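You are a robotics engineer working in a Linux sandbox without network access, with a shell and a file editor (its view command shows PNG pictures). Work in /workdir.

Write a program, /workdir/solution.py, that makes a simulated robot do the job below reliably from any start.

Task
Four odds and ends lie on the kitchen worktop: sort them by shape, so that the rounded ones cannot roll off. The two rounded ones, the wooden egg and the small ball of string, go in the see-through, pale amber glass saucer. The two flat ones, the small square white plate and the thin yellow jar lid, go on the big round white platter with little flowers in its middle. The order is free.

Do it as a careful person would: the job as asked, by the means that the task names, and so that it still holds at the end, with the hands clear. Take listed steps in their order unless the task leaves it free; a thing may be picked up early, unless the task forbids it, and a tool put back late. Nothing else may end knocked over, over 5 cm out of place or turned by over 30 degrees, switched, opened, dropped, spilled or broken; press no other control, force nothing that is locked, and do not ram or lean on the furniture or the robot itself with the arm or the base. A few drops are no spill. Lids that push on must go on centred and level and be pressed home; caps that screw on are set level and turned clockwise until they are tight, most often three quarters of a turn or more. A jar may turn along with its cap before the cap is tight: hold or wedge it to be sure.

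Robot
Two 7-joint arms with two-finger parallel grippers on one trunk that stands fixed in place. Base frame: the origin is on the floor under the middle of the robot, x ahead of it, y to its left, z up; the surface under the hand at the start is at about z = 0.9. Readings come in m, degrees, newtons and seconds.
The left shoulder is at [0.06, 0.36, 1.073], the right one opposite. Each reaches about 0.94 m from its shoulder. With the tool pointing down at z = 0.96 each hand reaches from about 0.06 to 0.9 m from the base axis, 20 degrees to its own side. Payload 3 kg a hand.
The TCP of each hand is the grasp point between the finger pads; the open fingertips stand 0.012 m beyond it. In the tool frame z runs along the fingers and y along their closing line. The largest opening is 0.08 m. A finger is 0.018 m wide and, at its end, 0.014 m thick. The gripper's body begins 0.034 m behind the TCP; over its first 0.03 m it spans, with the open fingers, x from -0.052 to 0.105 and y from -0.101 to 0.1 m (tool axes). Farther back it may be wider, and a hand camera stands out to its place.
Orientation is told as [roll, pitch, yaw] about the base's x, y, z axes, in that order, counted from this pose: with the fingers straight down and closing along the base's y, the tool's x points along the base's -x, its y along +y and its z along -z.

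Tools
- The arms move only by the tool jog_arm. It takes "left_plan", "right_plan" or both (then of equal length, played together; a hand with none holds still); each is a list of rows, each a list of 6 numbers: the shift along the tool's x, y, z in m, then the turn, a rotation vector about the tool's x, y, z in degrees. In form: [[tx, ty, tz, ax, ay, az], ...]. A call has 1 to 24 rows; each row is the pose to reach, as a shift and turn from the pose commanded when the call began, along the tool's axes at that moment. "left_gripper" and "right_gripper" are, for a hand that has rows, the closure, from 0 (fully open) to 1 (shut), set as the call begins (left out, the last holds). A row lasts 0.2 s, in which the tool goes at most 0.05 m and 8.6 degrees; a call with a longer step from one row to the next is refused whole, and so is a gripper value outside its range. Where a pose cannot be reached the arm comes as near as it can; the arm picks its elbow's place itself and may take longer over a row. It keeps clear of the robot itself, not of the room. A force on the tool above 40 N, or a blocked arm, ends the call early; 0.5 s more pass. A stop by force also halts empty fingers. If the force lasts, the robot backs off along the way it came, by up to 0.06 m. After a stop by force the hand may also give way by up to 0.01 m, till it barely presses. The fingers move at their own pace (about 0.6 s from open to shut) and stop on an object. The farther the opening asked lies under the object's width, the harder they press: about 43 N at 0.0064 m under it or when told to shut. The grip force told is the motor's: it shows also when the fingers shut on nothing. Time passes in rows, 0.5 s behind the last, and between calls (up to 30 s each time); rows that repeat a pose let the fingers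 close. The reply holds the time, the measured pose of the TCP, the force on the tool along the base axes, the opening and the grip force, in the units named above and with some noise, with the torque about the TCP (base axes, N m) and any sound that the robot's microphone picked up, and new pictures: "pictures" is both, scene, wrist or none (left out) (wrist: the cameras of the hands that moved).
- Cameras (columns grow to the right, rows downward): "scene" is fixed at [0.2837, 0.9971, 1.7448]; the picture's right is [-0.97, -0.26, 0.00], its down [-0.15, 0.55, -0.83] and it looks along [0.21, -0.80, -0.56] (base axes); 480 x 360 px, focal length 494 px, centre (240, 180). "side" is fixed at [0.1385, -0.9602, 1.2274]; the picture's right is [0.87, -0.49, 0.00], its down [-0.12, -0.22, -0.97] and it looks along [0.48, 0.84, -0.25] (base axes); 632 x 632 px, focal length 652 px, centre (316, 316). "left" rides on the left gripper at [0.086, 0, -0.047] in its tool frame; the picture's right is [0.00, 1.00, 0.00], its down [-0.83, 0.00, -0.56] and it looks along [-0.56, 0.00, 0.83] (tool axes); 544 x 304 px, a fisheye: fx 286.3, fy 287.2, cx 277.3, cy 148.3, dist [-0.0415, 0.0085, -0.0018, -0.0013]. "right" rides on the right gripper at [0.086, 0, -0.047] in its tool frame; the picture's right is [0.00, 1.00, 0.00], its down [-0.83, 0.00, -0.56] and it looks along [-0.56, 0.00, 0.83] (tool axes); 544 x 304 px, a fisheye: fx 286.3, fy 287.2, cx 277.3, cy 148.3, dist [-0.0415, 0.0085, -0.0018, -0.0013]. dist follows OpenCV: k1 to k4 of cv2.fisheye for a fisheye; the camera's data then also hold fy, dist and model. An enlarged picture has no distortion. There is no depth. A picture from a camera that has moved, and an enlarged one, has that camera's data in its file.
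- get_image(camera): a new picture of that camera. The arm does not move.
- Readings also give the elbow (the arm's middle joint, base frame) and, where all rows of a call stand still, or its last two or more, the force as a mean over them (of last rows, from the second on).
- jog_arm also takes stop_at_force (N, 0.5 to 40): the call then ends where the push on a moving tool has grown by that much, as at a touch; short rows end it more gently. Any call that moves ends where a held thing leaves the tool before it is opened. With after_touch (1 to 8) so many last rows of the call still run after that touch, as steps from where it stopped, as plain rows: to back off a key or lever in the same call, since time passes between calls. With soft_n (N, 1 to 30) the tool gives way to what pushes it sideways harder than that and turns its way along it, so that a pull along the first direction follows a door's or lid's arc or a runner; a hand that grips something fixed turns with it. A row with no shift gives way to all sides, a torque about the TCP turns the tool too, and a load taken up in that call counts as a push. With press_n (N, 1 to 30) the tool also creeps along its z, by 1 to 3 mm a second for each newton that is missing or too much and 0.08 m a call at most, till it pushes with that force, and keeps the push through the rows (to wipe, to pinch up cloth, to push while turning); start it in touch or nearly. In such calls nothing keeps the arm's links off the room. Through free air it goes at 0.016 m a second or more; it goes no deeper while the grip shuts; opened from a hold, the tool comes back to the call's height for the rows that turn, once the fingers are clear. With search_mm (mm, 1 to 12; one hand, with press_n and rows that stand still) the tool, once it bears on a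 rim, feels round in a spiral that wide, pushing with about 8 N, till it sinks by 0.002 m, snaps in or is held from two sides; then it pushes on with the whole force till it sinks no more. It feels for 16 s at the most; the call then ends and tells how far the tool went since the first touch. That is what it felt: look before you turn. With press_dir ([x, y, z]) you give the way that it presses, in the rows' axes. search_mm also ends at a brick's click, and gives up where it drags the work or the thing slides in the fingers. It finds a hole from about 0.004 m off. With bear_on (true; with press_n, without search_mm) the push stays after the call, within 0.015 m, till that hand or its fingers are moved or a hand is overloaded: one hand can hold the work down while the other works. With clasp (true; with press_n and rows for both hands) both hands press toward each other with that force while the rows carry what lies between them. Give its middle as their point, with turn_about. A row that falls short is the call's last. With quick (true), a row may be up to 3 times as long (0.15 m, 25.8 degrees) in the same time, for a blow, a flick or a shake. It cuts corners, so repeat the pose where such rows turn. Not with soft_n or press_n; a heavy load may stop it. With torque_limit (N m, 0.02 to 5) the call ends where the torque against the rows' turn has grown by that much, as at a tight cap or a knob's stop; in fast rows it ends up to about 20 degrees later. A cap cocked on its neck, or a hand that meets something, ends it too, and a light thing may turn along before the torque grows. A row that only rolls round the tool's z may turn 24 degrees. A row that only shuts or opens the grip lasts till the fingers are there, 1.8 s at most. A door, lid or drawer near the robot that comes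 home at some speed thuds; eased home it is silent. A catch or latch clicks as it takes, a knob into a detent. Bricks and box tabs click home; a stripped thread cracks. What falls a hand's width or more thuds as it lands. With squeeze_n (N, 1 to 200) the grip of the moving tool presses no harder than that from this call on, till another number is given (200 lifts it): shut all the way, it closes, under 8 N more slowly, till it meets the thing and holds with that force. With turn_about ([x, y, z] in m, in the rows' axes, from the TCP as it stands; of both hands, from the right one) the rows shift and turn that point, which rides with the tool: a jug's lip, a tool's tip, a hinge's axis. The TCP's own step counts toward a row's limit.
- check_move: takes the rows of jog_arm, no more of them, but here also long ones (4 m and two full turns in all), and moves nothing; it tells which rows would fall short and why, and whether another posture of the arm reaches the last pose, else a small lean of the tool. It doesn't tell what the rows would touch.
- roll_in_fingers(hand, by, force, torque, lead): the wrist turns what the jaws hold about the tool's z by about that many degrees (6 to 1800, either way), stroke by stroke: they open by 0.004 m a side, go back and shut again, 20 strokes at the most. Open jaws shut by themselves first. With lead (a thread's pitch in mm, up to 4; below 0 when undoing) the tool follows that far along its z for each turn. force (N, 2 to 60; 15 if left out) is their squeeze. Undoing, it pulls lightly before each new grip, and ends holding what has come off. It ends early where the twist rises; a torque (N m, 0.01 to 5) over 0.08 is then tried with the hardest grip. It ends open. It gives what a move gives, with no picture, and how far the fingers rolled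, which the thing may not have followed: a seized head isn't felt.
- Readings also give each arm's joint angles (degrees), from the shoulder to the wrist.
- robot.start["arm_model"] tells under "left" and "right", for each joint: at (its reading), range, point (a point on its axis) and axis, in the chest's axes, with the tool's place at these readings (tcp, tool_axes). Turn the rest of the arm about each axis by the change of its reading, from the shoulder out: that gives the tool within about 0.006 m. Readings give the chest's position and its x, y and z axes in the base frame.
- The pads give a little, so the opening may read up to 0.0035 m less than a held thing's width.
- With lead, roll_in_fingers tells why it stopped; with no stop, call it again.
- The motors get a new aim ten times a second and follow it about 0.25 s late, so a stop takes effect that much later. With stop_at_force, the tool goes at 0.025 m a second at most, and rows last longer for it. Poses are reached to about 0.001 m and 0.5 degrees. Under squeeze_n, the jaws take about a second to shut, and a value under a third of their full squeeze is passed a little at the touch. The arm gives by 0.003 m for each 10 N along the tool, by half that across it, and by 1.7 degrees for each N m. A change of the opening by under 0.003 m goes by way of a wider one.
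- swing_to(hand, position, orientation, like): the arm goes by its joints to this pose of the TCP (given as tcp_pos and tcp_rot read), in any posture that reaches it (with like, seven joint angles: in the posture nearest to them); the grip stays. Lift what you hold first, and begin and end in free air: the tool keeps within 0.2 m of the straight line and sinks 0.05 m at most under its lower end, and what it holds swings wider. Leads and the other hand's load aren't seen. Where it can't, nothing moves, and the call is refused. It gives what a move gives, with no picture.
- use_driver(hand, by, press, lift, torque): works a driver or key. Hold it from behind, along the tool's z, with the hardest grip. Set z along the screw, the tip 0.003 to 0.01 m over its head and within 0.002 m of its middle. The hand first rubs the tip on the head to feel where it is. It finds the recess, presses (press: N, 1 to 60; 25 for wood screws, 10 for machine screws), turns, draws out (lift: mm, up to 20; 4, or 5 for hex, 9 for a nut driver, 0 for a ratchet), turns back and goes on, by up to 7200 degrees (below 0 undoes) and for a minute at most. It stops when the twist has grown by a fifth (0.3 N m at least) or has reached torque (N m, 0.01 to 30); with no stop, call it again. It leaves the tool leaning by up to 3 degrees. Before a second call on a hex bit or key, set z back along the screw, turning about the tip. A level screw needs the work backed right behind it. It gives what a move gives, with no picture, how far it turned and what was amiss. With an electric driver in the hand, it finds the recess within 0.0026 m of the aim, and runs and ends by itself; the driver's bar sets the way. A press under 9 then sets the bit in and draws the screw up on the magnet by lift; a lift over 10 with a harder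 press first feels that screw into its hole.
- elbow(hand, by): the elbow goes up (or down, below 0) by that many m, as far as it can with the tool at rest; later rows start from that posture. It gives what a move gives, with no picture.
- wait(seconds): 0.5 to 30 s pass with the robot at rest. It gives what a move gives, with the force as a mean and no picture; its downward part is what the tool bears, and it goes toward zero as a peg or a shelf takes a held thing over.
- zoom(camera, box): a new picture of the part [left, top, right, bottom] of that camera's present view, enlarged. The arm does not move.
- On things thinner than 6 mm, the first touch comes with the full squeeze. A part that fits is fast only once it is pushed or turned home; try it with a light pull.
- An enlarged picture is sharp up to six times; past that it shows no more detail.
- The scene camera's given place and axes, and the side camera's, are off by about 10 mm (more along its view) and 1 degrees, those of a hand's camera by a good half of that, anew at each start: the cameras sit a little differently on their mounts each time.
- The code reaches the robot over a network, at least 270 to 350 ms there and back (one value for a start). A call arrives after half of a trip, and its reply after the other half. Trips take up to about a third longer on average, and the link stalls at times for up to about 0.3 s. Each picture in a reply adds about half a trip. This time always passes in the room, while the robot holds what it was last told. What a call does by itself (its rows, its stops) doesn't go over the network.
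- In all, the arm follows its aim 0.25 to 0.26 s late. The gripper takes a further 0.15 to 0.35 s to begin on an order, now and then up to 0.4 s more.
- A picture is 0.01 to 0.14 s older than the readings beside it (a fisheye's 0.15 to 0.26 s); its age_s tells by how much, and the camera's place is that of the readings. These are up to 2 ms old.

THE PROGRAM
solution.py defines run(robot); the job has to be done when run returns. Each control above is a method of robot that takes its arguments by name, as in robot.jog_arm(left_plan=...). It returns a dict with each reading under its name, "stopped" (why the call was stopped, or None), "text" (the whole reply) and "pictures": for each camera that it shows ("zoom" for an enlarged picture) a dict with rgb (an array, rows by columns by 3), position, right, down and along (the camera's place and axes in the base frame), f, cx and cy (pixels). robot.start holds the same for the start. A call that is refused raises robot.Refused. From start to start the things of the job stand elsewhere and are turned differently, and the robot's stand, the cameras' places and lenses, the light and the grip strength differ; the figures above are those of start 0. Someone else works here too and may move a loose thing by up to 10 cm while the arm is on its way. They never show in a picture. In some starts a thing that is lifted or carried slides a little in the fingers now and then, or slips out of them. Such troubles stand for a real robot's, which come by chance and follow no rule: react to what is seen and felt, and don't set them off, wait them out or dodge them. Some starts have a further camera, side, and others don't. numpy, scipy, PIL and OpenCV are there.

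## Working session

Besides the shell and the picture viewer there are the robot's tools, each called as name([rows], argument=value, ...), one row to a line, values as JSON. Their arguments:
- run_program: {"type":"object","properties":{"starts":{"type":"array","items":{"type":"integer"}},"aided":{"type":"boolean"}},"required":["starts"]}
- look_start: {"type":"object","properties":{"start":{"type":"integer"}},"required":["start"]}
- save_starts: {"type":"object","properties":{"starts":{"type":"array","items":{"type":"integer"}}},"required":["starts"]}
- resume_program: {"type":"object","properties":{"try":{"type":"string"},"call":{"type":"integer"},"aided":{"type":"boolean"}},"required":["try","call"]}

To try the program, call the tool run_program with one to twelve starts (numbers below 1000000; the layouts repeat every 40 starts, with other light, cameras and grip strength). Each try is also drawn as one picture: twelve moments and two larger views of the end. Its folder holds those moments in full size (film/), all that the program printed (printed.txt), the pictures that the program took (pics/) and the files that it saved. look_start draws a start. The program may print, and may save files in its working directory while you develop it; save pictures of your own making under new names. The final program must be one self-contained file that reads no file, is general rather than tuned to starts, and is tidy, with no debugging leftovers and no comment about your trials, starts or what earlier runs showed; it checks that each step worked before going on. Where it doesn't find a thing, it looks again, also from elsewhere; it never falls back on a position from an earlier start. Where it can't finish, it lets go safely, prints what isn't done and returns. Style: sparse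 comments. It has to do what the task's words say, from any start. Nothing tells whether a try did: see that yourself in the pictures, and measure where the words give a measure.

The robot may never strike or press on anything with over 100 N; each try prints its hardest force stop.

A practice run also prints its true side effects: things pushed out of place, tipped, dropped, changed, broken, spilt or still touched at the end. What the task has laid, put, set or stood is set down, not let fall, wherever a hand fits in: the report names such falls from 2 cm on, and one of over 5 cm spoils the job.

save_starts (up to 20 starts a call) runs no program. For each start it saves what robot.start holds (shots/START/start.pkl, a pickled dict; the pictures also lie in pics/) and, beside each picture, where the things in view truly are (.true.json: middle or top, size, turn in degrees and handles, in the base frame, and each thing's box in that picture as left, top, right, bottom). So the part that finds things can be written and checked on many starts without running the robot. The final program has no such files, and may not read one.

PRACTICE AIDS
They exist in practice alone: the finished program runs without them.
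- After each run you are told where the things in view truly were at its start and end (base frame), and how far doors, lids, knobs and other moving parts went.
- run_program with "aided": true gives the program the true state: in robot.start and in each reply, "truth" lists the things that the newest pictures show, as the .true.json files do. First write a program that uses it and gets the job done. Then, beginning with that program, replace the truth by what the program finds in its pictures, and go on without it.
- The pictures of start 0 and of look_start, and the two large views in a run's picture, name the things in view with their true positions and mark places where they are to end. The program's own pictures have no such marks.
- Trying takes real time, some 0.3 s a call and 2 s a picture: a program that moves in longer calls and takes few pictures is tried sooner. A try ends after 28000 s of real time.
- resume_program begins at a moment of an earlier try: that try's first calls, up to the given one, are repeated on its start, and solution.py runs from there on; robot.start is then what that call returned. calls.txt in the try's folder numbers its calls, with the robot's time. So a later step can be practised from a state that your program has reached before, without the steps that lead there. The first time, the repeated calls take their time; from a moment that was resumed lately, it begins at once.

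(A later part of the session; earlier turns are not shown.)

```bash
cat > src/d_arm.py <<'E'

# ---------------------------------------------------------------------------------- the arms

def step_count(a, b, stride, twist):
    return int(np.ceil(max(np.linalg.norm((b - a)[:3]) / stride, np.linalg.norm((b - a)[3:]) / twist)))


def between(poses, stride, twist):
    """Evenly spaced poses along the waypoints, without the first."""
    legs = [np.linspace(a, b, step_count(a, b, stride, twist) + 1)[1:] for a, b in zip(poses, poses[1:])]
    poses = np.vstack([*legs, poses[-1]])
    return poses[:-1] if len(poses) > 1 else poses


class Arm:
    """One arm; `pose` is what it was last told, `measured` where it really is."""

    def __init__(self, robot, side):
        self.robot, self.side, self.reading = robot, side, robot.start
        self.mirror = 1 if side == "right" else -1
        self.shoulder = np.add(robot.start["arm_model"][side]["point"][0], robot.start["chest position"])
        self.home = posed(self.shoulder + [0.30, -0.03 * self.mirror, 0.10], 0)
        self.pose = np.zeros(6)
        self.pose = self.measured
        self.mount = Mount()
        self.held = self.load = None

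    @property
    def gap(self):
        return self.reading[f"{self.side}_finger_gap"]

    @property
    def measured(self):
        turn = Rotation.from_euler("xyz", self.reading[f"{self.side}_tcp_rot"], degrees=True)
        axis = np.cross(UP, turn.apply(UP))
        lean = Rotation.from_rotvec(axis / np.sinc(np.arcsin(np.linalg.norm(axis)) / np.pi))
        yaw = (lean.inv() * turn).as_rotvec(degrees=True)[2]
        yaw += 360 * round((self.pose[3] - yaw) / 360)
        return np.r_[self.reading[f"{self.side}_tcp_pos"], yaw, lean.as_rotvec(degrees=True)[:2]]

    def limbs(self):
        """Points along the arm, from the shoulder to the gripper."""
        joints = [self.shoulder, self.reading[f"{self.side}_elbow"], self.wrist(self.pose),
                  backed(self.pose, 0.24)[:3], backed(self.pose, 0.06)[:3]]
        return np.vstack([np.linspace(a, b, 10) for a, b in zip(joints, joints[1:])])

    def bearing(self, places):
        offset = np.asarray(places)[..., :2] - self.shoulder[:2]
        return np.degrees(np.arctan2(offset[..., 1], offset[..., 0]))

    def yaws(self, place, step, phase=0.0):
        """The yaws, a whole number of steps from `phase`, that the wrist allows over a place."""
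        yaws = phase + step * np.arange(-540 // step, 540 // step)
        twist = self.mirror * (yaws - self.bearing(place))
        return yaws[(twist > -100) & (twist < 192)]

    def wrist(self, poses):
        axis = rotation(poses)[..., 2]
        flange = poses[..., :3] - 0.207 * axis
        inward = self.shoulder - flange
        return flange + 0.088 * unit(inward - axis * (inward * axis).sum(-1, keepdims=True))

    def reaches(self, poses, slack=0):
        """Within the arm's span and the wrist's twist, and low enough for wall cabinets."""
        span = np.linalg.norm(self.wrist(poses) - self.shoulder, axis=-1)
        twist = self.mirror * (poses[..., 3] - self.bearing(poses))
        top = poses[..., :3] - 0.3 * rotation(poses)[..., 2]
        low = (apart(top, (0, 0)) < 0.69 + 0.03 * slack) | (top[..., 2] < self.level_limit + 0.01 * slack)
        return (low & (span > 0.215 - 0.01 * slack) & (span < 0.704 + 0.008 * slack)
                & (abs(twist - 46) < 146 + 10 * slack))

    level_limit = WORKTOP_Z + 0.45

    def rows(self, poses):
        turn = rotation(self.pose)
        turns = Rotation.from_matrix(turn.T @ rotation(poses)).as_rotvec(degrees=True)
        for before, now in zip(turns, turns[1:]):
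            if np.linalg.norm(now - before) > 180:
                now -= 360 * unit(now)
        return np.c_[(poses[:, :3] - self.pose[:3]) @ turn, turns].tolist()

    def can_follow(self, way):
        poses = between([self.pose, *way], 0.2, 40)
        try:
            reply = self.robot.check_move(**{f"{self.side}_plan": self.rows(poses)})
        except self.robot.Refused:
            return False
        return "fall short" not in reply["text"]

    def jog(self, poses, **options):
        """Play the poses; tell whether a touch ended the call."""
        self.reading = self.robot.jog_arm(**{f"{self.side}_plan": self.rows(poses)}, **options)
        stopped, here = self.reading["stopped"], self.measured
        touched = bool(stopped) and "as much as was asked" in stopped
        if touched:
            line = between([self.pose, *poses], 0.0002, 1)
            self.pose = line[np.linalg.norm(line[:, :3] - here[:3], axis=1).argmin()]
        else:
            self.pose = poses[-1]
        off = np.linalg.norm((here - self.pose)[:3]) > 0.012 or abs(here - self.pose)[3:].max() > 4
        if off or (stopped and not touched):
            self.pose = here
            raise Setback(f"the {self.side} arm did not get through: {stopped or 'it fell short'}")
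        return touched

    def follow(self, way, stride=0.03):
        """Go through the waypoints, easing into each, in as few calls as will do."""
        batch, start = [], self.pose
        for end in between([start, *way], 22 * stride, 22 * 4.8):
            count = step_count(start, end, stride, 4.8) + 1
            share = np.linspace(0, 1, count + 1)[1:]
            if len(batch) + count > 24:
                self.jog(np.array(batch))
                batch = []
            batch += list(start + np.outer(share ** 2 * (3 - 2 * share), end - start))
            start = end
        self.jog(np.array(batch + batch[-1:])[:24])

    def nudge(self, shift):
        self.follow([shifted(self.pose, shift)], stride=0.012)

    def settle(self, position, tolerance):
        """Work off the arm's own error until the hand is really there."""
        for _ in range(4):
            error = position - self.measured[:3]
            across = error @ rotation(self.pose)[:, 1]
            if abs(across) < tolerance and np.linalg.norm(error) < 0.003:
                return
            self.nudge(error)

    def feel(self, shift):
        """Move slowly by that much, but stop at a touch; tell whether there was one."""
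        stride = max(0.004, np.linalg.norm(shift) / 20)
        return self.jog(between([self.pose, shifted(self.pose, shift)], stride, 1), stop_at_force=TOUCH)

    def grip(self, gap):
        closure = float(np.clip(1 - gap / FULL_GAP, 0, 1))
        for _ in range(3):
            before = self.gap
            self.jog(np.tile(self.pose, (3, 1)), squeeze_n=SQUEEZE, **{f"{self.side}_gripper": closure})
            gripping = gap == 0 and self.reading[f"{self.side}_grasp_force"] > 0.5 * SQUEEZE
            if gripping or abs(self.gap - gap) < 0.002 or abs(self.gap - before) < 0.0003:
                return

    def view(self, box=NORMAL_BOX):
        picture = self.robot.zoom(camera=self.side, box=box)["pictures"]["zoom"]
        parts = [box_corners(*b) for b in finger_boxes(self.gap) + HAND_BOXES[:1]]
        parts += [] if self.load is None else [self.load]
        here = self.measured
        return View(picture, self.mount, [p @ rotation(here).T + here[:3] for p in parts])

E
cat > src/e_job.py <<'E'

# ----------------------------------------------------------------------------------- the job

@dataclass
class Grasp:
    pose: np.ndarray
    gap: float
    spot: np.ndarray


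def grasp_options(arm, kind, spot, may_lean):
    """(cost, pose, opening) for all ways to take a thing from above."""
    turn, bearing = np.degrees(spot[3]), arm.bearing(spot)
    pitches = (0, 10, -10, 18, -18, 25, -25, 31, -31, 37, -37) if may_lean else (0,)
    rolls = (0,) if kind in FLAT else (0, 9, -9, 18, -18)
    yaws = arm.yaws(spot, 90 if kind is PLATE else 15, turn if len(kind.turns) > 1 else bearing)
    for yaw, pitch, roll in itertools.product(yaws, pitches, rolls):
        cost = abs(yaw - bearing) / 70 + abs(pitch) / 12 + abs(roll) / (3 if kind is BALL else 6)
        if kind in FLAT:
            lean = np.radians(abs(pitch))
            height = kind.floor_height + FINGERTIP * np.cos(lean) + 0.0095 * np.sin(lean) + 0.002
            across = np.r_[heading(np.radians(yaw + 90)), 0]
            for offset in (0.0475, -0.0475) if kind is PLATE else (0.0,):
                pose = posed(spot[:3] + UP * height + offset * across, yaw, pitch)
                yield cost, pose, 0.026 if kind is PLATE else FULL_GAP
        else:
            askew = np.radians(yaw - turn) if kind is EGG else 0.0
            width = 2 * np.hypot(kind.half_length * np.sin(askew), kind.radius * np.cos(askew))
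            cost += 4 * abs(np.sin(2 * askew)) + 3 * np.sin(askew) ** 2
            pose = posed(spot[:3] + UP * (kind.height / 2 + 0.002), yaw, pitch, roll)
            yield cost, pose, min(width + 0.02, FULL_GAP)


def carried(grasp, foot, turn, lean_share):
    """Hand pose and spot once the grasped thing is turned by `turn` degrees and put at `foot`."""
    spin = Rotation.from_euler("z", turn, degrees=True)
    lean = spin.apply(np.r_[grasp.pose[4:], 0])[:2] * lean_share
    position = foot + spin.apply(grasp.pose[:3] - grasp.spot[:3])
    return np.r_[position, grasp.pose[3] + turn, lean], np.r_[foot, grasp.spot[3] + np.radians(turn)]


class Job:
    SURE, LIKELY = 0.42, 0.28

    def __init__(self, robot):
        self.arms = [Arm(robot, side) for side in HANDS]
        self.room = Room()
        self.hints = {kind: [] for kind in (*DISHES, *GOALS)}
        self.setbacks = Counter()
        self.confirmed = set()

    # Moving

    def space(self, arm, *ignored):
        return Space(arm, self.room.obstacles(arm.held, *ignored), self.room.level)

    def travel(self, arm, goal, onward=(), space=None):
        """Go to the goal if there is a clear way; tell whether there was."""
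        way = (space or self.space(arm)).route(goal, arm.gap, arm.load, onward)
        if way:
            arm.follow(way, stride=0.016 if arm.held else 0.03)
        return bool(way)

    def park(self, arm):
        if not np.allclose(arm.pose, arm.home) and not self.travel(arm, arm.home):
            raise Setback(f"the {arm.side} arm has no clear way back")

    def make_room(self, arm):
        for other in self.arms:
            if other is not arm:
                self.park(other)

    # Looking

    def scan(self, arm, base):
        """Take a stereo pair from here and from `base` further along the closing line."""
        first = arm.view()
        arm.follow([shifted(arm.pose, base * rotation(arm.pose)[:, 1])])
        views = [first, arm.view()]
        for view in views:
            arm.mount.add(view)
        arm.mount.solve()
        self.room.add(Stereo(*views), np.vstack([a.limbs() for a in self.arms if a is not arm]))
        return views

    def scan_from(self, arm, pose, base, space):
        side = base / 2 * rotation(pose)[:, 1]
        first, second = shifted(pose, -side), shifted(pose, side)
        if space.clearance(second, arm.gap) > 0.015 and self.travel(arm, first, [second], space):
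            return self.scan(arm, base)
        return None

    def survey(self):
        """Map the worktop from above and note where each thing seems to be."""
        views = [view for arm in self.arms for view in self.scan(arm, -0.06 * arm.mirror)]
        for inward in ((38, 4), (-35,)):
            middle = np.mean([spot[1] for spot in self.room.spots.values()] or [0])
            for arm in sorted(self.arms, key=lambda a: abs(a.shoulder[1] - middle)):
                if len(self.room.spots) == len(self.hints):
                    return
                self.make_room(arm)
                for angle in inward:
                    yaw = angle * arm.mirror
                    position = np.r_[arm.shoulder[:2] + 0.41 * heading(np.radians(yaw)), self.room.level + 0.28]
                    pose = posed(position, yaw, 10 if angle > 20 else -5)
                    views += self.scan_from(arm, pose, 0.07, self.space(arm)) or []
                if len(inward) == 1:
                    self.guess(views[::2])
            if len(inward) > 1:
                self.guess(views[::2])

    def reachable(self):
        places = self.room.worktop(0.03, 0.075)
        return places[np.min([apart(places, arm.shoulder) for arm in self.arms], 0) < 0.95]

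    def guess(self, views):
        places = self.reachable()
        for kind in self.hints:
            if kind not in self.room.spots:
                found = detect(kind, self.room.feet(kind, places), views, 12 if kind in (EGG, BALL) else 5)
                self.hints[kind] = [spot for value, spot in found if value > self.LIKELY]
                if found and found[0][0] > (self.SURE - 0.07 if kind in (EGG, BALL) else self.SURE + 0.1):
                    self.room.note(kind, self.hints[kind].pop(0))

    def look(self, target, size, angle=0):
        """A close stereo pair of a place, from `angle` degrees to the side if there is room."""
        for arm in sorted(self.arms, key=lambda a: apart(target, a.shoulder) - 0.1 * (apart(a.pose, a.home) > 0.01)):
            poses, costs = [], []
            for swing, back, height, pitch in itertools.product(
                    (0, 20, -20, 40, -40, 65, -65), (0.0, 0.04, 0.08, 0.12, 0.17, 0.23), (0.12, 0.15, 0.2), (0, 12)):
                yaw = arm.bearing(target) + swing
                poses.append(posed(np.r_[target[:2] - back * heading(np.radians(yaw)), self.room.level + height], yaw, pitch))
                slant = np.degrees(np.arctan2(back + 0.086, height + 0.047))
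                costs.append(abs(swing - angle) / 20 + abs(slant - 33) / 6 + pitch / 12
                             + 25 * abs(height - min(0.11 + 0.6 * size, 0.2)))
            poses, space = np.array(poses), self.space(arm)
            ranked = space.ranked(poses, costs, lambda i: space.clearance(poses[i], arm.gap), 0.02)
            for i in itertools.islice(ranked, 8):
                self.make_room(arm)
                views = self.scan_from(arm, poses[i], 0.05, space)
                if views:
                    return views
        return []

    def recognise(self, kind, views, near, radius, least):
        found = detect(kind, self.room.feet(kind, disc(near, radius, 0.003)), views)
        return found[0][1] if found and found[0][0] > least else None

    def find(self, kind):
        """Locate a thing from close by: where it was, where it may be, then all over the worktop."""
        known = self.room.spots.get(kind)
        middle = np.mean(list(self.room.spots.values()) or [self.arms[0].pose[:4]], 0) if known is None else known
        targets = ([] if known is None else [known, known]) + self.hints[kind][:3]
        unseen = self.reachable()
        for attempt in range(16):
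            if not len(unseen):
                break
            target = targets[attempt] if attempt < len(targets) else unseen[apart(unseen, middle).argmin()]
            views = self.look(target, kind.radius, (0, 40, -40)[(attempt + self.setbacks[kind]) % 3])
            spot = self.recognise(kind, views, target, 0.17, self.SURE) if views else None
            if spot is not None and apart(spot, target) > 0.06:
                target, views = spot, self.look(spot, kind.radius)
                spot = self.recognise(kind, views, target, 0.06, self.SURE) if views else None
            if spot is not None:
                self.room.note(kind, spot)
                return views
            unseen = unseen[apart(unseen, target) > 0.14]
        raise Setback(f"the {kind.name} is nowhere to be seen")

    def inspect(self, dish):
        """Look at a dish and confirm which of its things lie in it."""
        views = self.find(dish)
        for kind in GOALS:
            if GOALS[kind] is dish:
                self.confirmed.discard(kind)
                spot = self.recognise(kind, views, self.room.spots[dish], dish.radius - 0.015, self.SURE)
                if spot is not None:
                    self.room.note(kind, spot)
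                    if self.room.holds(dish, kind):
                        self.confirmed.add(kind)

    # Planning

    def grasps(self, arm, kind, spot, may_lean):
        costs, poses, gaps = map(np.array, zip(*grasp_options(arm, kind, spot, may_lean)))
        space = self.space(arm, kind)

        def measure(i):
            return min(space.clearance(backed(poses[i], d), gaps[i]) for d in np.linspace(0, APPROACH, 4))

        for i in space.ranked(poses, costs, measure, 0.003):
            yield Grasp(poses[i], gaps[i], spot)

    def settings(self, arm, kind, grasp, places, place_cost):
        """(hand pose, spot) for the ways to set a grasped thing down at one of the places."""
        shares = (1,) if kind in FLAT or not grasp.pose[4:].any() else (1, 0.6, 0.2)
        lean = np.linalg.norm(grasp.pose[4:])
        options = []
        for foot in self.room.feet(kind, places):
            for yaw in arm.yaws(foot, 15, grasp.pose[3]):
                turn = yaw - grasp.pose[3]
                ways = [carried(grasp, foot, turn, share) for share in shares]
                cost = place_cost(ways[0][1]) + abs(turn) / 60 + abs(yaw - arm.bearing(foot)) / 120
                if np.isfinite(cost):
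                    options += [(cost + (1 - share) * lean / (3 if kind is BALL else 8), *way)
                                for share, way in zip(shares, ways)]
        if not options:
            return
        costs, poses, spots = map(np.array, zip(*options))
        space = self.space(arm, kind)

        def measure(i):
            return min(space.clearance(backed(poses[i], d), grasp.gap) for d in (0.001, 0.02, APPROACH))

        for i in space.ranked(poses, costs, measure, 0.002):
            yield poses[i], spots[i]

    def dish_settings(self, arm, kind, grasp):
        """On the dish's flat floor, clear of what lies there, or leaving room for what is to come."""
        dish = GOALS[kind]
        centre = self.room.spots[dish]
        others = [other for other in GOALS if other is not kind and self.room.holds(dish, other)]
        taken = [self.room.spots[other] for other in others]
        rims = [np.float32(footprint(other, spot, 24)) for other, spot in zip(others, taken)]

        def place_cost(spot):
            rim = footprint(kind, spot, 24)
            cost = 300 * max(0.0, apart(rim, centre).max() - dish.floor_radius - 0.004)
            if not others:
                outward = unit(spot[:2] - centre[:2] + 1e-6)
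                nearer = -outward @ unit(centre[:2] - arm.shoulder[:2])
                return cost - 250 * min(0.005, ((rim - centre[:2]) @ outward).min()) + max(0.0, nearer)
            if any(cv2.intersectConvexConvex(np.float32(rim), other)[0] > 0 for other in rims):
                return np.inf
            gap = min(apart(rim[:, None], other).min() for other in rims)
            return cost + 400 * max(0.0, 0.012 - gap) + 15 * apart(spot, centre)

        radii = np.linspace(0.2, 0.9, 8) * dish.floor_radius
        places = centre[:2] + (radii[:, None, None] * heading(np.radians(range(0, 360, 20)))).reshape(-1, 2)
        return self.settings(arm, kind, grasp, places, place_cost)

    def free_settings(self, arm, kind, grasp, helper=None):
        """On bare worktop near the thing, and within the helper's reach if there is one."""
        size = max(kind.half_length, kind.radius * (1.4 if kind is PLATE else 1))
        places = self.room.worktop(0.005, 0.04, size + 0.02)
        places = places[thinned(np.insert(places, 2, 0, 1), 0.02)]
        around = cKDTree(self.room.obstacles(kind)[:, :2])
        places = places[around.query(places)[0] > size + 0.012]
        places = places[self.room.feet(kind, places)[:, 2] == self.room.level]
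        for user in filter(None, (arm, helper)):
            places = places[(apart(places, user.shoulder) > 0.35) & (apart(places, user.shoulder) < 0.765)]
        inner = self.room.worktop(0.005, 0.04, size + 0.05)
        edge = cKDTree(inner if len(inner) else places)

        def place_cost(spot):
            return (100 * max(0.0, size + 0.045 - around.query(spot[:2])[0])
                    + 100 * edge.query(spot[:2])[0] + 6 * apart(spot, grasp.spot))

        places = np.array(sorted(places, key=place_cost)[:40]).reshape(-1, 2)
        return self.settings(arm, kind, grasp, places, place_cost)

    def plan(self, kind):
        """(arm, grasp, helper); with a helper, the arm only brings the thing within its reach."""
        spot, dish = self.room.spots[kind], self.room.spots[GOALS[kind]]
        arms = sorted(self.arms, key=lambda a: max(apart(spot, a.shoulder), apart(dish, a.shoulder)))
        for may_lean in (False, True) if kind in FLAT else (True,):
            for arm, helper in ((arms[0], None), (arms[1], None), arms[::-1], arms):
                if helper and apart(dish, helper.shoulder) > apart(dish, arm.shoulder):
                    continue
                for grasp in itertools.islice(self.grasps(arm, kind, spot, may_lean), 8):
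                    if next(self.destinations(arm, kind, grasp, helper), None):
                        yield arm, grasp, helper

    def destinations(self, arm, kind, grasp, helper):
        if helper:
            return self.free_settings(arm, kind, grasp, helper)
        return self.dish_settings(arm, kind, grasp)

    # Handling

    def check_hold(self, arm):
        low, high = {PLATE: (0.0015, 0.014), LID: (0.068, 0.0795)}.get(arm.held, (0.030, 0.064))
        if not low < arm.gap < high:
            raise Setback(f"the {arm.held.name} is not in the fingers")

    def pick(self, arm, kind, grasp):
        """From above the thing: look once more, go down round it, grip and lift."""
        spot = self.recognise(kind, [arm.view(WIDE_BOX)], grasp.spot, 0.012, self.LIKELY)
        if spot is None:
            raise Setback(f"the {kind.name} is no longer where it was")
        shift = (spot - grasp.spot)[:3] * [1, 1, 0]
        grasp.pose, grasp.spot = shifted(grasp.pose, shift), grasp.spot + np.r_[shift, 0]
        self.room.note(kind, grasp.spot)
        axes = rotation(grasp.pose)
        if kind in FLAT:
            self.straddle(arm, kind, grasp)
        else:
            arm.settle(backed(grasp.pose, 0.04)[:3], 0.0015)
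            arm.feel(grasp.pose[:3] - arm.measured[:3])
            if (grasp.pose - arm.measured)[:3] @ axes[:, 2] > 0.006:
                raise Setback(f"the fingers met something above the {kind.name}")
        arm.grip(0)
        grasp.pose = np.r_[arm.measured[:3], grasp.pose[3:]]
        arm.held, arm.load = kind, (surface(kind, grasp.spot) - grasp.pose[:3]) @ axes
        self.check_hold(arm)
        arm.nudge(-CARRY / -axes[2, 2] * axes[:, 2])
        self.check_hold(arm)

    def straddle(self, arm, kind, grasp):
        """Feel down to what a flat thing lies on; a finger that lands on the thing moves aside."""
        across = rotation(grasp.pose)[:, 1]
        for aside in (0.0, 0.0013, -0.0013, 0.0026, -0.0026, 0.004, -0.004):
            arm.settle(grasp.pose[:3] + aside * across + UP * 0.016, 0.0005)
            arm.feel(-UP * 0.025)
            if arm.measured[2] < grasp.pose[2] + 0.0045:
                arm.nudge(UP * 0.001)
                return
            arm.nudge(UP * 0.005)
        raise Setback(f"the fingers do not get down round the {kind.name}")

    def hover(self, arm, settings):
        """Carry the thing over the first of the settings that has a clear way."""
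        space = self.space(arm)
        for pose, spot in itertools.islice(settings, 12):
            above = shifted(pose, UP * (self.room.level + CARRY - spot[2]))
            if self.travel(arm, above, [pose], space):
                self.check_hold(arm)
                return pose, spot
        raise Setback(f"there is no clear way to set the {arm.held.name} down")

    def dish_stayed(self, arm, dish):
        """Look at the dish past the held thing; if it has been moved, note that, with its contents."""
        before = self.room.spots[dish]
        spot = self.recognise(dish, [arm.view(WIDE_BOX)], before, 0.13, self.SURE)
        if spot is None or apart(spot, before) < 0.012:
            return True
        for kind in [kind for kind in GOALS if self.room.holds(dish, kind)] + [dish]:
            self.room.note(kind, self.room.spots[kind] + (spot - before) * [1, 1, 0, 0])
        return False

    def set_down(self, arm, grasp, pose, spot):
        arm.settle(np.r_[pose[:2], arm.measured[2]], 0.002)
        for _ in range(2):
            if arm.feel(UP * (pose[2] - 0.008 - arm.measured[2])):
                break
        self.check_hold(arm)
        if arm.measured[2] > pose[2] + 0.02:
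            raise Setback(f"something is in the way under the {arm.held.name}")
        self.room.note(arm.held, spot)
        self.release(arm, grasp.gap)

    def release(self, arm, gap):
        arm.held = arm.load = None
        arm.grip(gap)
        arm.follow([backed(arm.pose, APPROACH)], stride=0.01)

    def transfer(self, kind):
        dish = GOALS[kind]
        self.find(kind)
        for arm, grasp, helper in itertools.islice(self.plan(kind), 10):
            self.make_room(arm)
            arm.grip(grasp.gap)
            if self.travel(arm, backed(grasp.pose, APPROACH), [grasp.pose]):
                break
        else:
            raise Setback(f"there is no way to take the {kind.name}")
        try:
            self.pick(arm, kind, grasp)
            for _ in range(3):
                pose, spot = self.hover(arm, self.destinations(arm, kind, grasp, helper))
                if helper or self.dish_stayed(arm, dish):
                    break
            self.set_down(arm, grasp, pose, spot)
        except (Setback, arm.robot.Refused):
            self.let_go(arm, kind, grasp)
            raise
        if not helper:
            self.inspect(dish)
            if kind not in self.confirmed:
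                raise Setback(f"the {kind.name} is not seen in its place")

    def let_go(self, arm, kind, grasp):
        """After a setback: set down what is still held, and get the open hand clear."""
        if arm.held and arm.gap > 0.0015:
            try:
                arm.nudge(UP * max(0.0, grasp.pose[2] + CARRY - arm.pose[2]))
                self.set_down(arm, grasp, *self.hover(arm, self.free_settings(arm, kind, grasp)))
                return
            except (Setback, arm.robot.Refused):
                if arm.gap > 0.0015:
                    arm.feel(UP * (grasp.pose[2] - 0.008 - arm.measured[2]))
        if arm.held:
            self.room.note(kind, np.r_[arm.measured[:2], grasp.spot[2:]])
        if arm.pose[2] < grasp.pose[2] + APPROACH / 2:
            self.release(arm, grasp.gap)
        arm.held = arm.load = None

    def work(self):
        self.survey()
        inspected = set()
        for _ in range(30):
            left = [kind for kind in GOALS if kind not in self.confirmed and self.setbacks[kind] < 6]
            kind = min(left, key=lambda k: self.setbacks[k] // 2, default=None)
            try:
                if kind is None:
                    before = set(self.confirmed)
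                    for dish in DISHES:
                        self.inspect(dish)
                    if before <= self.confirmed:
                        return
                elif GOALS[kind] not in inspected:
                    self.inspect(GOALS[kind])
                    inspected.add(GOALS[kind])
                else:
                    self.transfer(kind)
            except (Setback, self.arms[0].robot.Refused) as trouble:
                print(f"Setback: {trouble}.")
                self.setbacks[kind] += 1
                inspected.discard(GOALS.get(kind))


def run(robot):
    job = Job(robot)
    try:
        job.work()
    except (Setback, robot.Refused) as trouble:
        print(f"Stopped: {trouble}.")
    for arm in job.arms:
        try:
            job.park(arm)
        except (Setback, robot.Refused) as trouble:
            print(f"Not parked: {trouble}.")
    for kind, dish in GOALS.items():
        done = kind in job.confirmed
        print(f"{'Done' if done else 'NOT done'}: the {kind.name} {'is' if done else 'is not seen'} in the {dish.name}.")
E
cat > dev/debug.py <<'E'

# ---- development wrapper
import pickle as _pk, time as _time, traceback as _tb
_LOG=[]; _TXT=[]
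def _say(*a):
    _TXT.append(' '.join(str(x) for x in a))
_r=lambda a,n=3:np.round(np.asarray(a,float),n).tolist()
_JOB=[None]
def _truth(kind):
    N={EGG:'darning egg',BALL:'small ball of kitchen string',LID:'spare jar lid',PLATE:'pulp tray',SAUCER:'amber glass saucer',PLATTER:'floral cake platter'}
    return _TRUE.get(N[kind])
_TRUE={}
class _Spy:
    def __init__(s,robot): s._r=robot; s.start=robot.start; s.Refused=robot.Refused; s.n=0; s.t=0; s._see(robot.start)
    def _see(s,r):
        for t in r.get('truth',[]) or []: _TRUE[t['name']]=t
    def __getattr__(s,name):
        f=getattr(s._r,name)
        def g(**k):
            s.n+=1
            r=f(**k); s._see(r); s.t=r.get('t',s.t)
            if name=='check_move' and 'short' in r['text']: _say('   check:',r['text'][:170])
            if name=='jog_arm':
                h='left' if 'left_plan' in k else 'right'
                o={a:b for a,b in k.items() if 'plan' not in a and a!='squeeze_n'}
                extra=[l for l in r['text'].split('\n') if not l.startswith(('left_','right_','chest','t:','left joints','right joints','stopped in'))]
                _say(f"   #{s.n} t{s.t} {h[0]} n{len(k[h+'_plan'])}",r[h+'_tcp_pos'],r[h+'_tcp_rot'],'gap',r[h+'_finger_gap'],r[h+'_grasp_force'],o or '',(r['stopped'] or '')[:150].replace('the force on the tool changed by as much as was asked','TOUCH').split(';')[0],extra or '')
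            return r
        return g
_view0=Arm.view
def _view(self,box=NORMAL_BOX):
    v=_view0(self,box); v.id=len(_LOG)
    _LOG.append(dict(png=cv2.imencode('.png',v.rgb)[1],f=v.f,middle=v.middle,axes=v.given_axes,origin=v.given_origin,open=np.packbits(v.open),hand=self.side,call=self.robot.n,truth=dict(_TRUE),shift=self.mount.shift,turn=self.mount.turn))
    return v
Arm.view=_view
_DET=[]
_detect0=detect
def detect(kind,feet,views,count=6):
    t=_time.process_time(); found=_detect0(kind,feet,views,count); T=_truth(kind)
    uniq=[]
    for v,s in found:
        if all(apart(s,u)>0.01 for _,u in uniq): uniq.append((v,s))
    _DET.append(dict(kind=kind.name,views=[v.id for v in views],centre=feet.mean(0),radius=apart(feet,feet.mean(0)).max(),found=uniq,truth=T,level=_JOB[0].room.level,spots={k.name:s for k,s in _JOB[0].room.spots.items()},mounts=[(v.mount.shift,v.mount.turn) for v in views]))
    e='' if T is None or not uniq else f"err {_r((uniq[0][1][:2]-T['centre'][:2])*1000,1)}"
    _say(f"  detect {kind.name} v{[v.id for v in views]}",' | '.join(f"{v:.2f} {_r(s[:2])}" for v,s in uniq[:3]),'tint',_r(tint(kind,uniq[0][1],views),2) if uniq else '',e,f'{_time.process_time()-t:.1f}s')
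    return found
def _wrap(cls,name,fmt):
    f=getattr(cls,name)
    def g(self,*a,**k):
        _say(name,fmt(self,*a,**k))
        try: return f(self,*a,**k)
        except Setback as e:
            if not getattr(e,'said',0): _say('SETBACK',e); e.said=1
            raise
    setattr(cls,name,g)
_wrap(Job,'transfer',lambda s,k:k.name+f' level {s.room.level:.4f} '+' '.join(f"{a.side[0]}{_r(a.mount.shift*1000,1)}" for a in s.arms))
_wrap(Job,'inspect',lambda s,k:k.name)
_wrap(Job,'pick',lambda s,a,k,g:f"{a.side} {k.name} {_r(g.pose,4)} gap {g.gap:.3f} clear {s.space(a,k).clearance(g.pose,g.gap):.3f}")
_wrap(Job,'set_down',lambda s,a,g,p,sp:f"{_r(p,4)} spot {_r(sp)} clear {s.space(a).clearance(p,g.gap):.3f}")
_wrap(Job,'let_go',lambda s,*a:'')
_init0=Job.__init__
def _init(self,robot): _init0(self,robot); _JOB[0]=self
Job.__init__=_init
_run0=run
def run(robot):
    spy=_Spy(robot); t=_time.process_time()
    try: _run0(spy)
    except Exception: _say(_tb.format_exc()); print(_tb.format_exc()[-700:])
    j=_JOB[0]
    _say('cpu',_time.process_time()-t,'views',len(_LOG))
    open('trace.txt','w').write('\n'.join(_TXT)+'\n')
    _pk.dump(dict(views=_LOG,det=_DET,raised=np.float32(j.room.raised),clutter=np.float32(j.room.clutter()),level=j.room.level,mounts={a.side:(a.mount.shift,a.mount.turn) for a in j.arms}),open('log.pkl','wb'))
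E
cat > build.sh <<'E'
#!/bin/sh
cd /workdir; cat src/*.py > solution.py
[ "$1" = dev ] && cat dev/debug.py >> solution.py
python3 -c "import ast;ast.parse(open('solution.py').read())" && wc -l solution.py; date
E
chmod +x build.sh; ./build.sh dev
```

```text
1234 solution.py
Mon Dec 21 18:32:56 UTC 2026
```

run_program(starts=[0], aided=true)

```text
start 0: the program ran to its end; ended at 1318 s after 471 calls; force stops 1, the hardest at 40 N; side effects: none; picture: runs/007_start0/film.png
truly, at the start (base frame, m): darning egg middle [0.78, -0.189, 0.92], turned 176.0 degrees; amber glass saucer middle [0.606, -0.021, 0.911], turned 14.0 degrees; small ball of kitchen string middle [0.911, -0.317, 0.921], turned -14.0 degrees; pulp tray middle [0.6, -0.21, 0.905], turned -180.0 degrees; floral cake platter middle [0.703, -0.428, 0.911], turned -180.0 degrees; spare jar lid middle [0.575, 0.299, 0.905], turned -11.0 degrees; upturned steel saucepan middle [0.52, -0.663, 0.962], turned 156.0 degrees; honey dipper middle [0.869, -0.555, 1.087], turned -140.0 degrees; cheese cube middle [0.66, 0.44, 0.919], turned 162.0 degrees; murex shell middle [0.858, 0.016, 0.963], turned -118.0 degrees; dishwasher programme dial middle [0.539, -0.429, 0.782], turned to 0.0 degrees (shut 0.0, open 210.0); cheese cube middle [0.71, 0.44, 0.919], turned -171.0 degrees; washing machine temperature dial middle [0.539, 0.139, 0.774], turned to -0.0 degrees (shut 0.0, open 210.0); washing machine spin dial middle [0.539, 0.214, 0.774], turned to -0.0 degrees (shut 0.0, open 90.0); small cheese board middle [0.71, 0.44, 0.904], turned -90.0 degrees; pottery dove middle [0.9, -0.62, 1.118], turned -138.0 degrees
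truly, at the end (base frame, m): darning egg middle [0.611, 0.002, 0.925], turned 176.0 degrees; amber glass saucer middle [0.606, -0.021, 0.911], turned 14.0 degrees; small ball of kitchen string middle [0.577, -0.048, 0.926], turned 1.0 degrees; pulp tray middle [0.722, -0.396, 0.911], turned 150.0 degrees; floral cake platter middle [0.703, -0.428, 0.911], turned -180.0 degrees; spare jar lid middle [0.654, -0.465, 0.911], turned -133.0 degrees; cheese cube middle [0.66, 0.44, 0.919], turned 162.0 degrees; upturned steel saucepan middle [0.52, -0.663, 0.962], turned 156.0 degrees; cheese saucer middle [0.64, 0.57, 0.907], turned -90.0 degrees; dishwasher programme dial middle [0.539, -0.429, 0.782], turned to 0.0 degrees (shut 0.0, open 210.0); cheese grater crank middle [0.737, 0.555, 1.042], turned to -0.1 degrees (shut 0.0, open 360.0); left tilt-out flap middle [0.266, -0.563, 0.787], turned to -0.0 degrees (shut 0.0, open 40.0); cheese cube middle [0.71, 0.44, 0.919], turned -171.0 degrees; small cheese board middle [0.71, 0.44, 0.904], turned -90.0 degrees
truly, parts that move: dishwasher programme dial turns from 0 (shut) to 210 (open) degrees: 0 at the start, 0 to 0 on the way, 0 at the end; washing machine temperature dial turns from 0 (shut) to 210 (open) degrees: -0 at the start, -0 to -0 on the way, -0 at the end; washing machine spin dial turns from 0 (shut) to 90 (open) degrees: -0 at the start, -0 to -0 on the way, -0 at the end; cheese grater crank turns from 0 (shut) to 360 (open) degrees: -0.1 at the start, -0.1 to -0.1 on the way, -0.1 at the end; washing machine start button slides from 0 (shut) to 4 (open) mm: -0 at the start, -0 to -0 on the way, -0 at the end; left tilt-out flap turns from 0 (shut) to 40 (open) degrees: -0 at the start, -0 to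 -0 on the way, -0 at the end; washing machine programme dial turns from 0 (shut) to 210 (open) degrees: -0 at the start, -0 to -0 on the way, -0 at the end; dishwasher load dial turns from 0 (shut) to 90 (open) degrees: 0 at the start, 0 to 0 on the way, 0 at the end
Setback: the square plate is no longer where it was.
Setback: the right arm has no clear way back.
Setback: the left arm did not get through: stopped in row 7 (left hand): the force on the tool passed its limit at 40 N (the readings are from after the stop); the commanded pose is now the measured one.
Setback: there is no way to take the ball of string.
Setback: there is no way to take the ball of string.
Done: the square plate is in the platter.
Done: the yellow lid is in the platter.
Done: the ball of string is in the glass saucer.
Done: the wooden egg is in the glass saucer.
```

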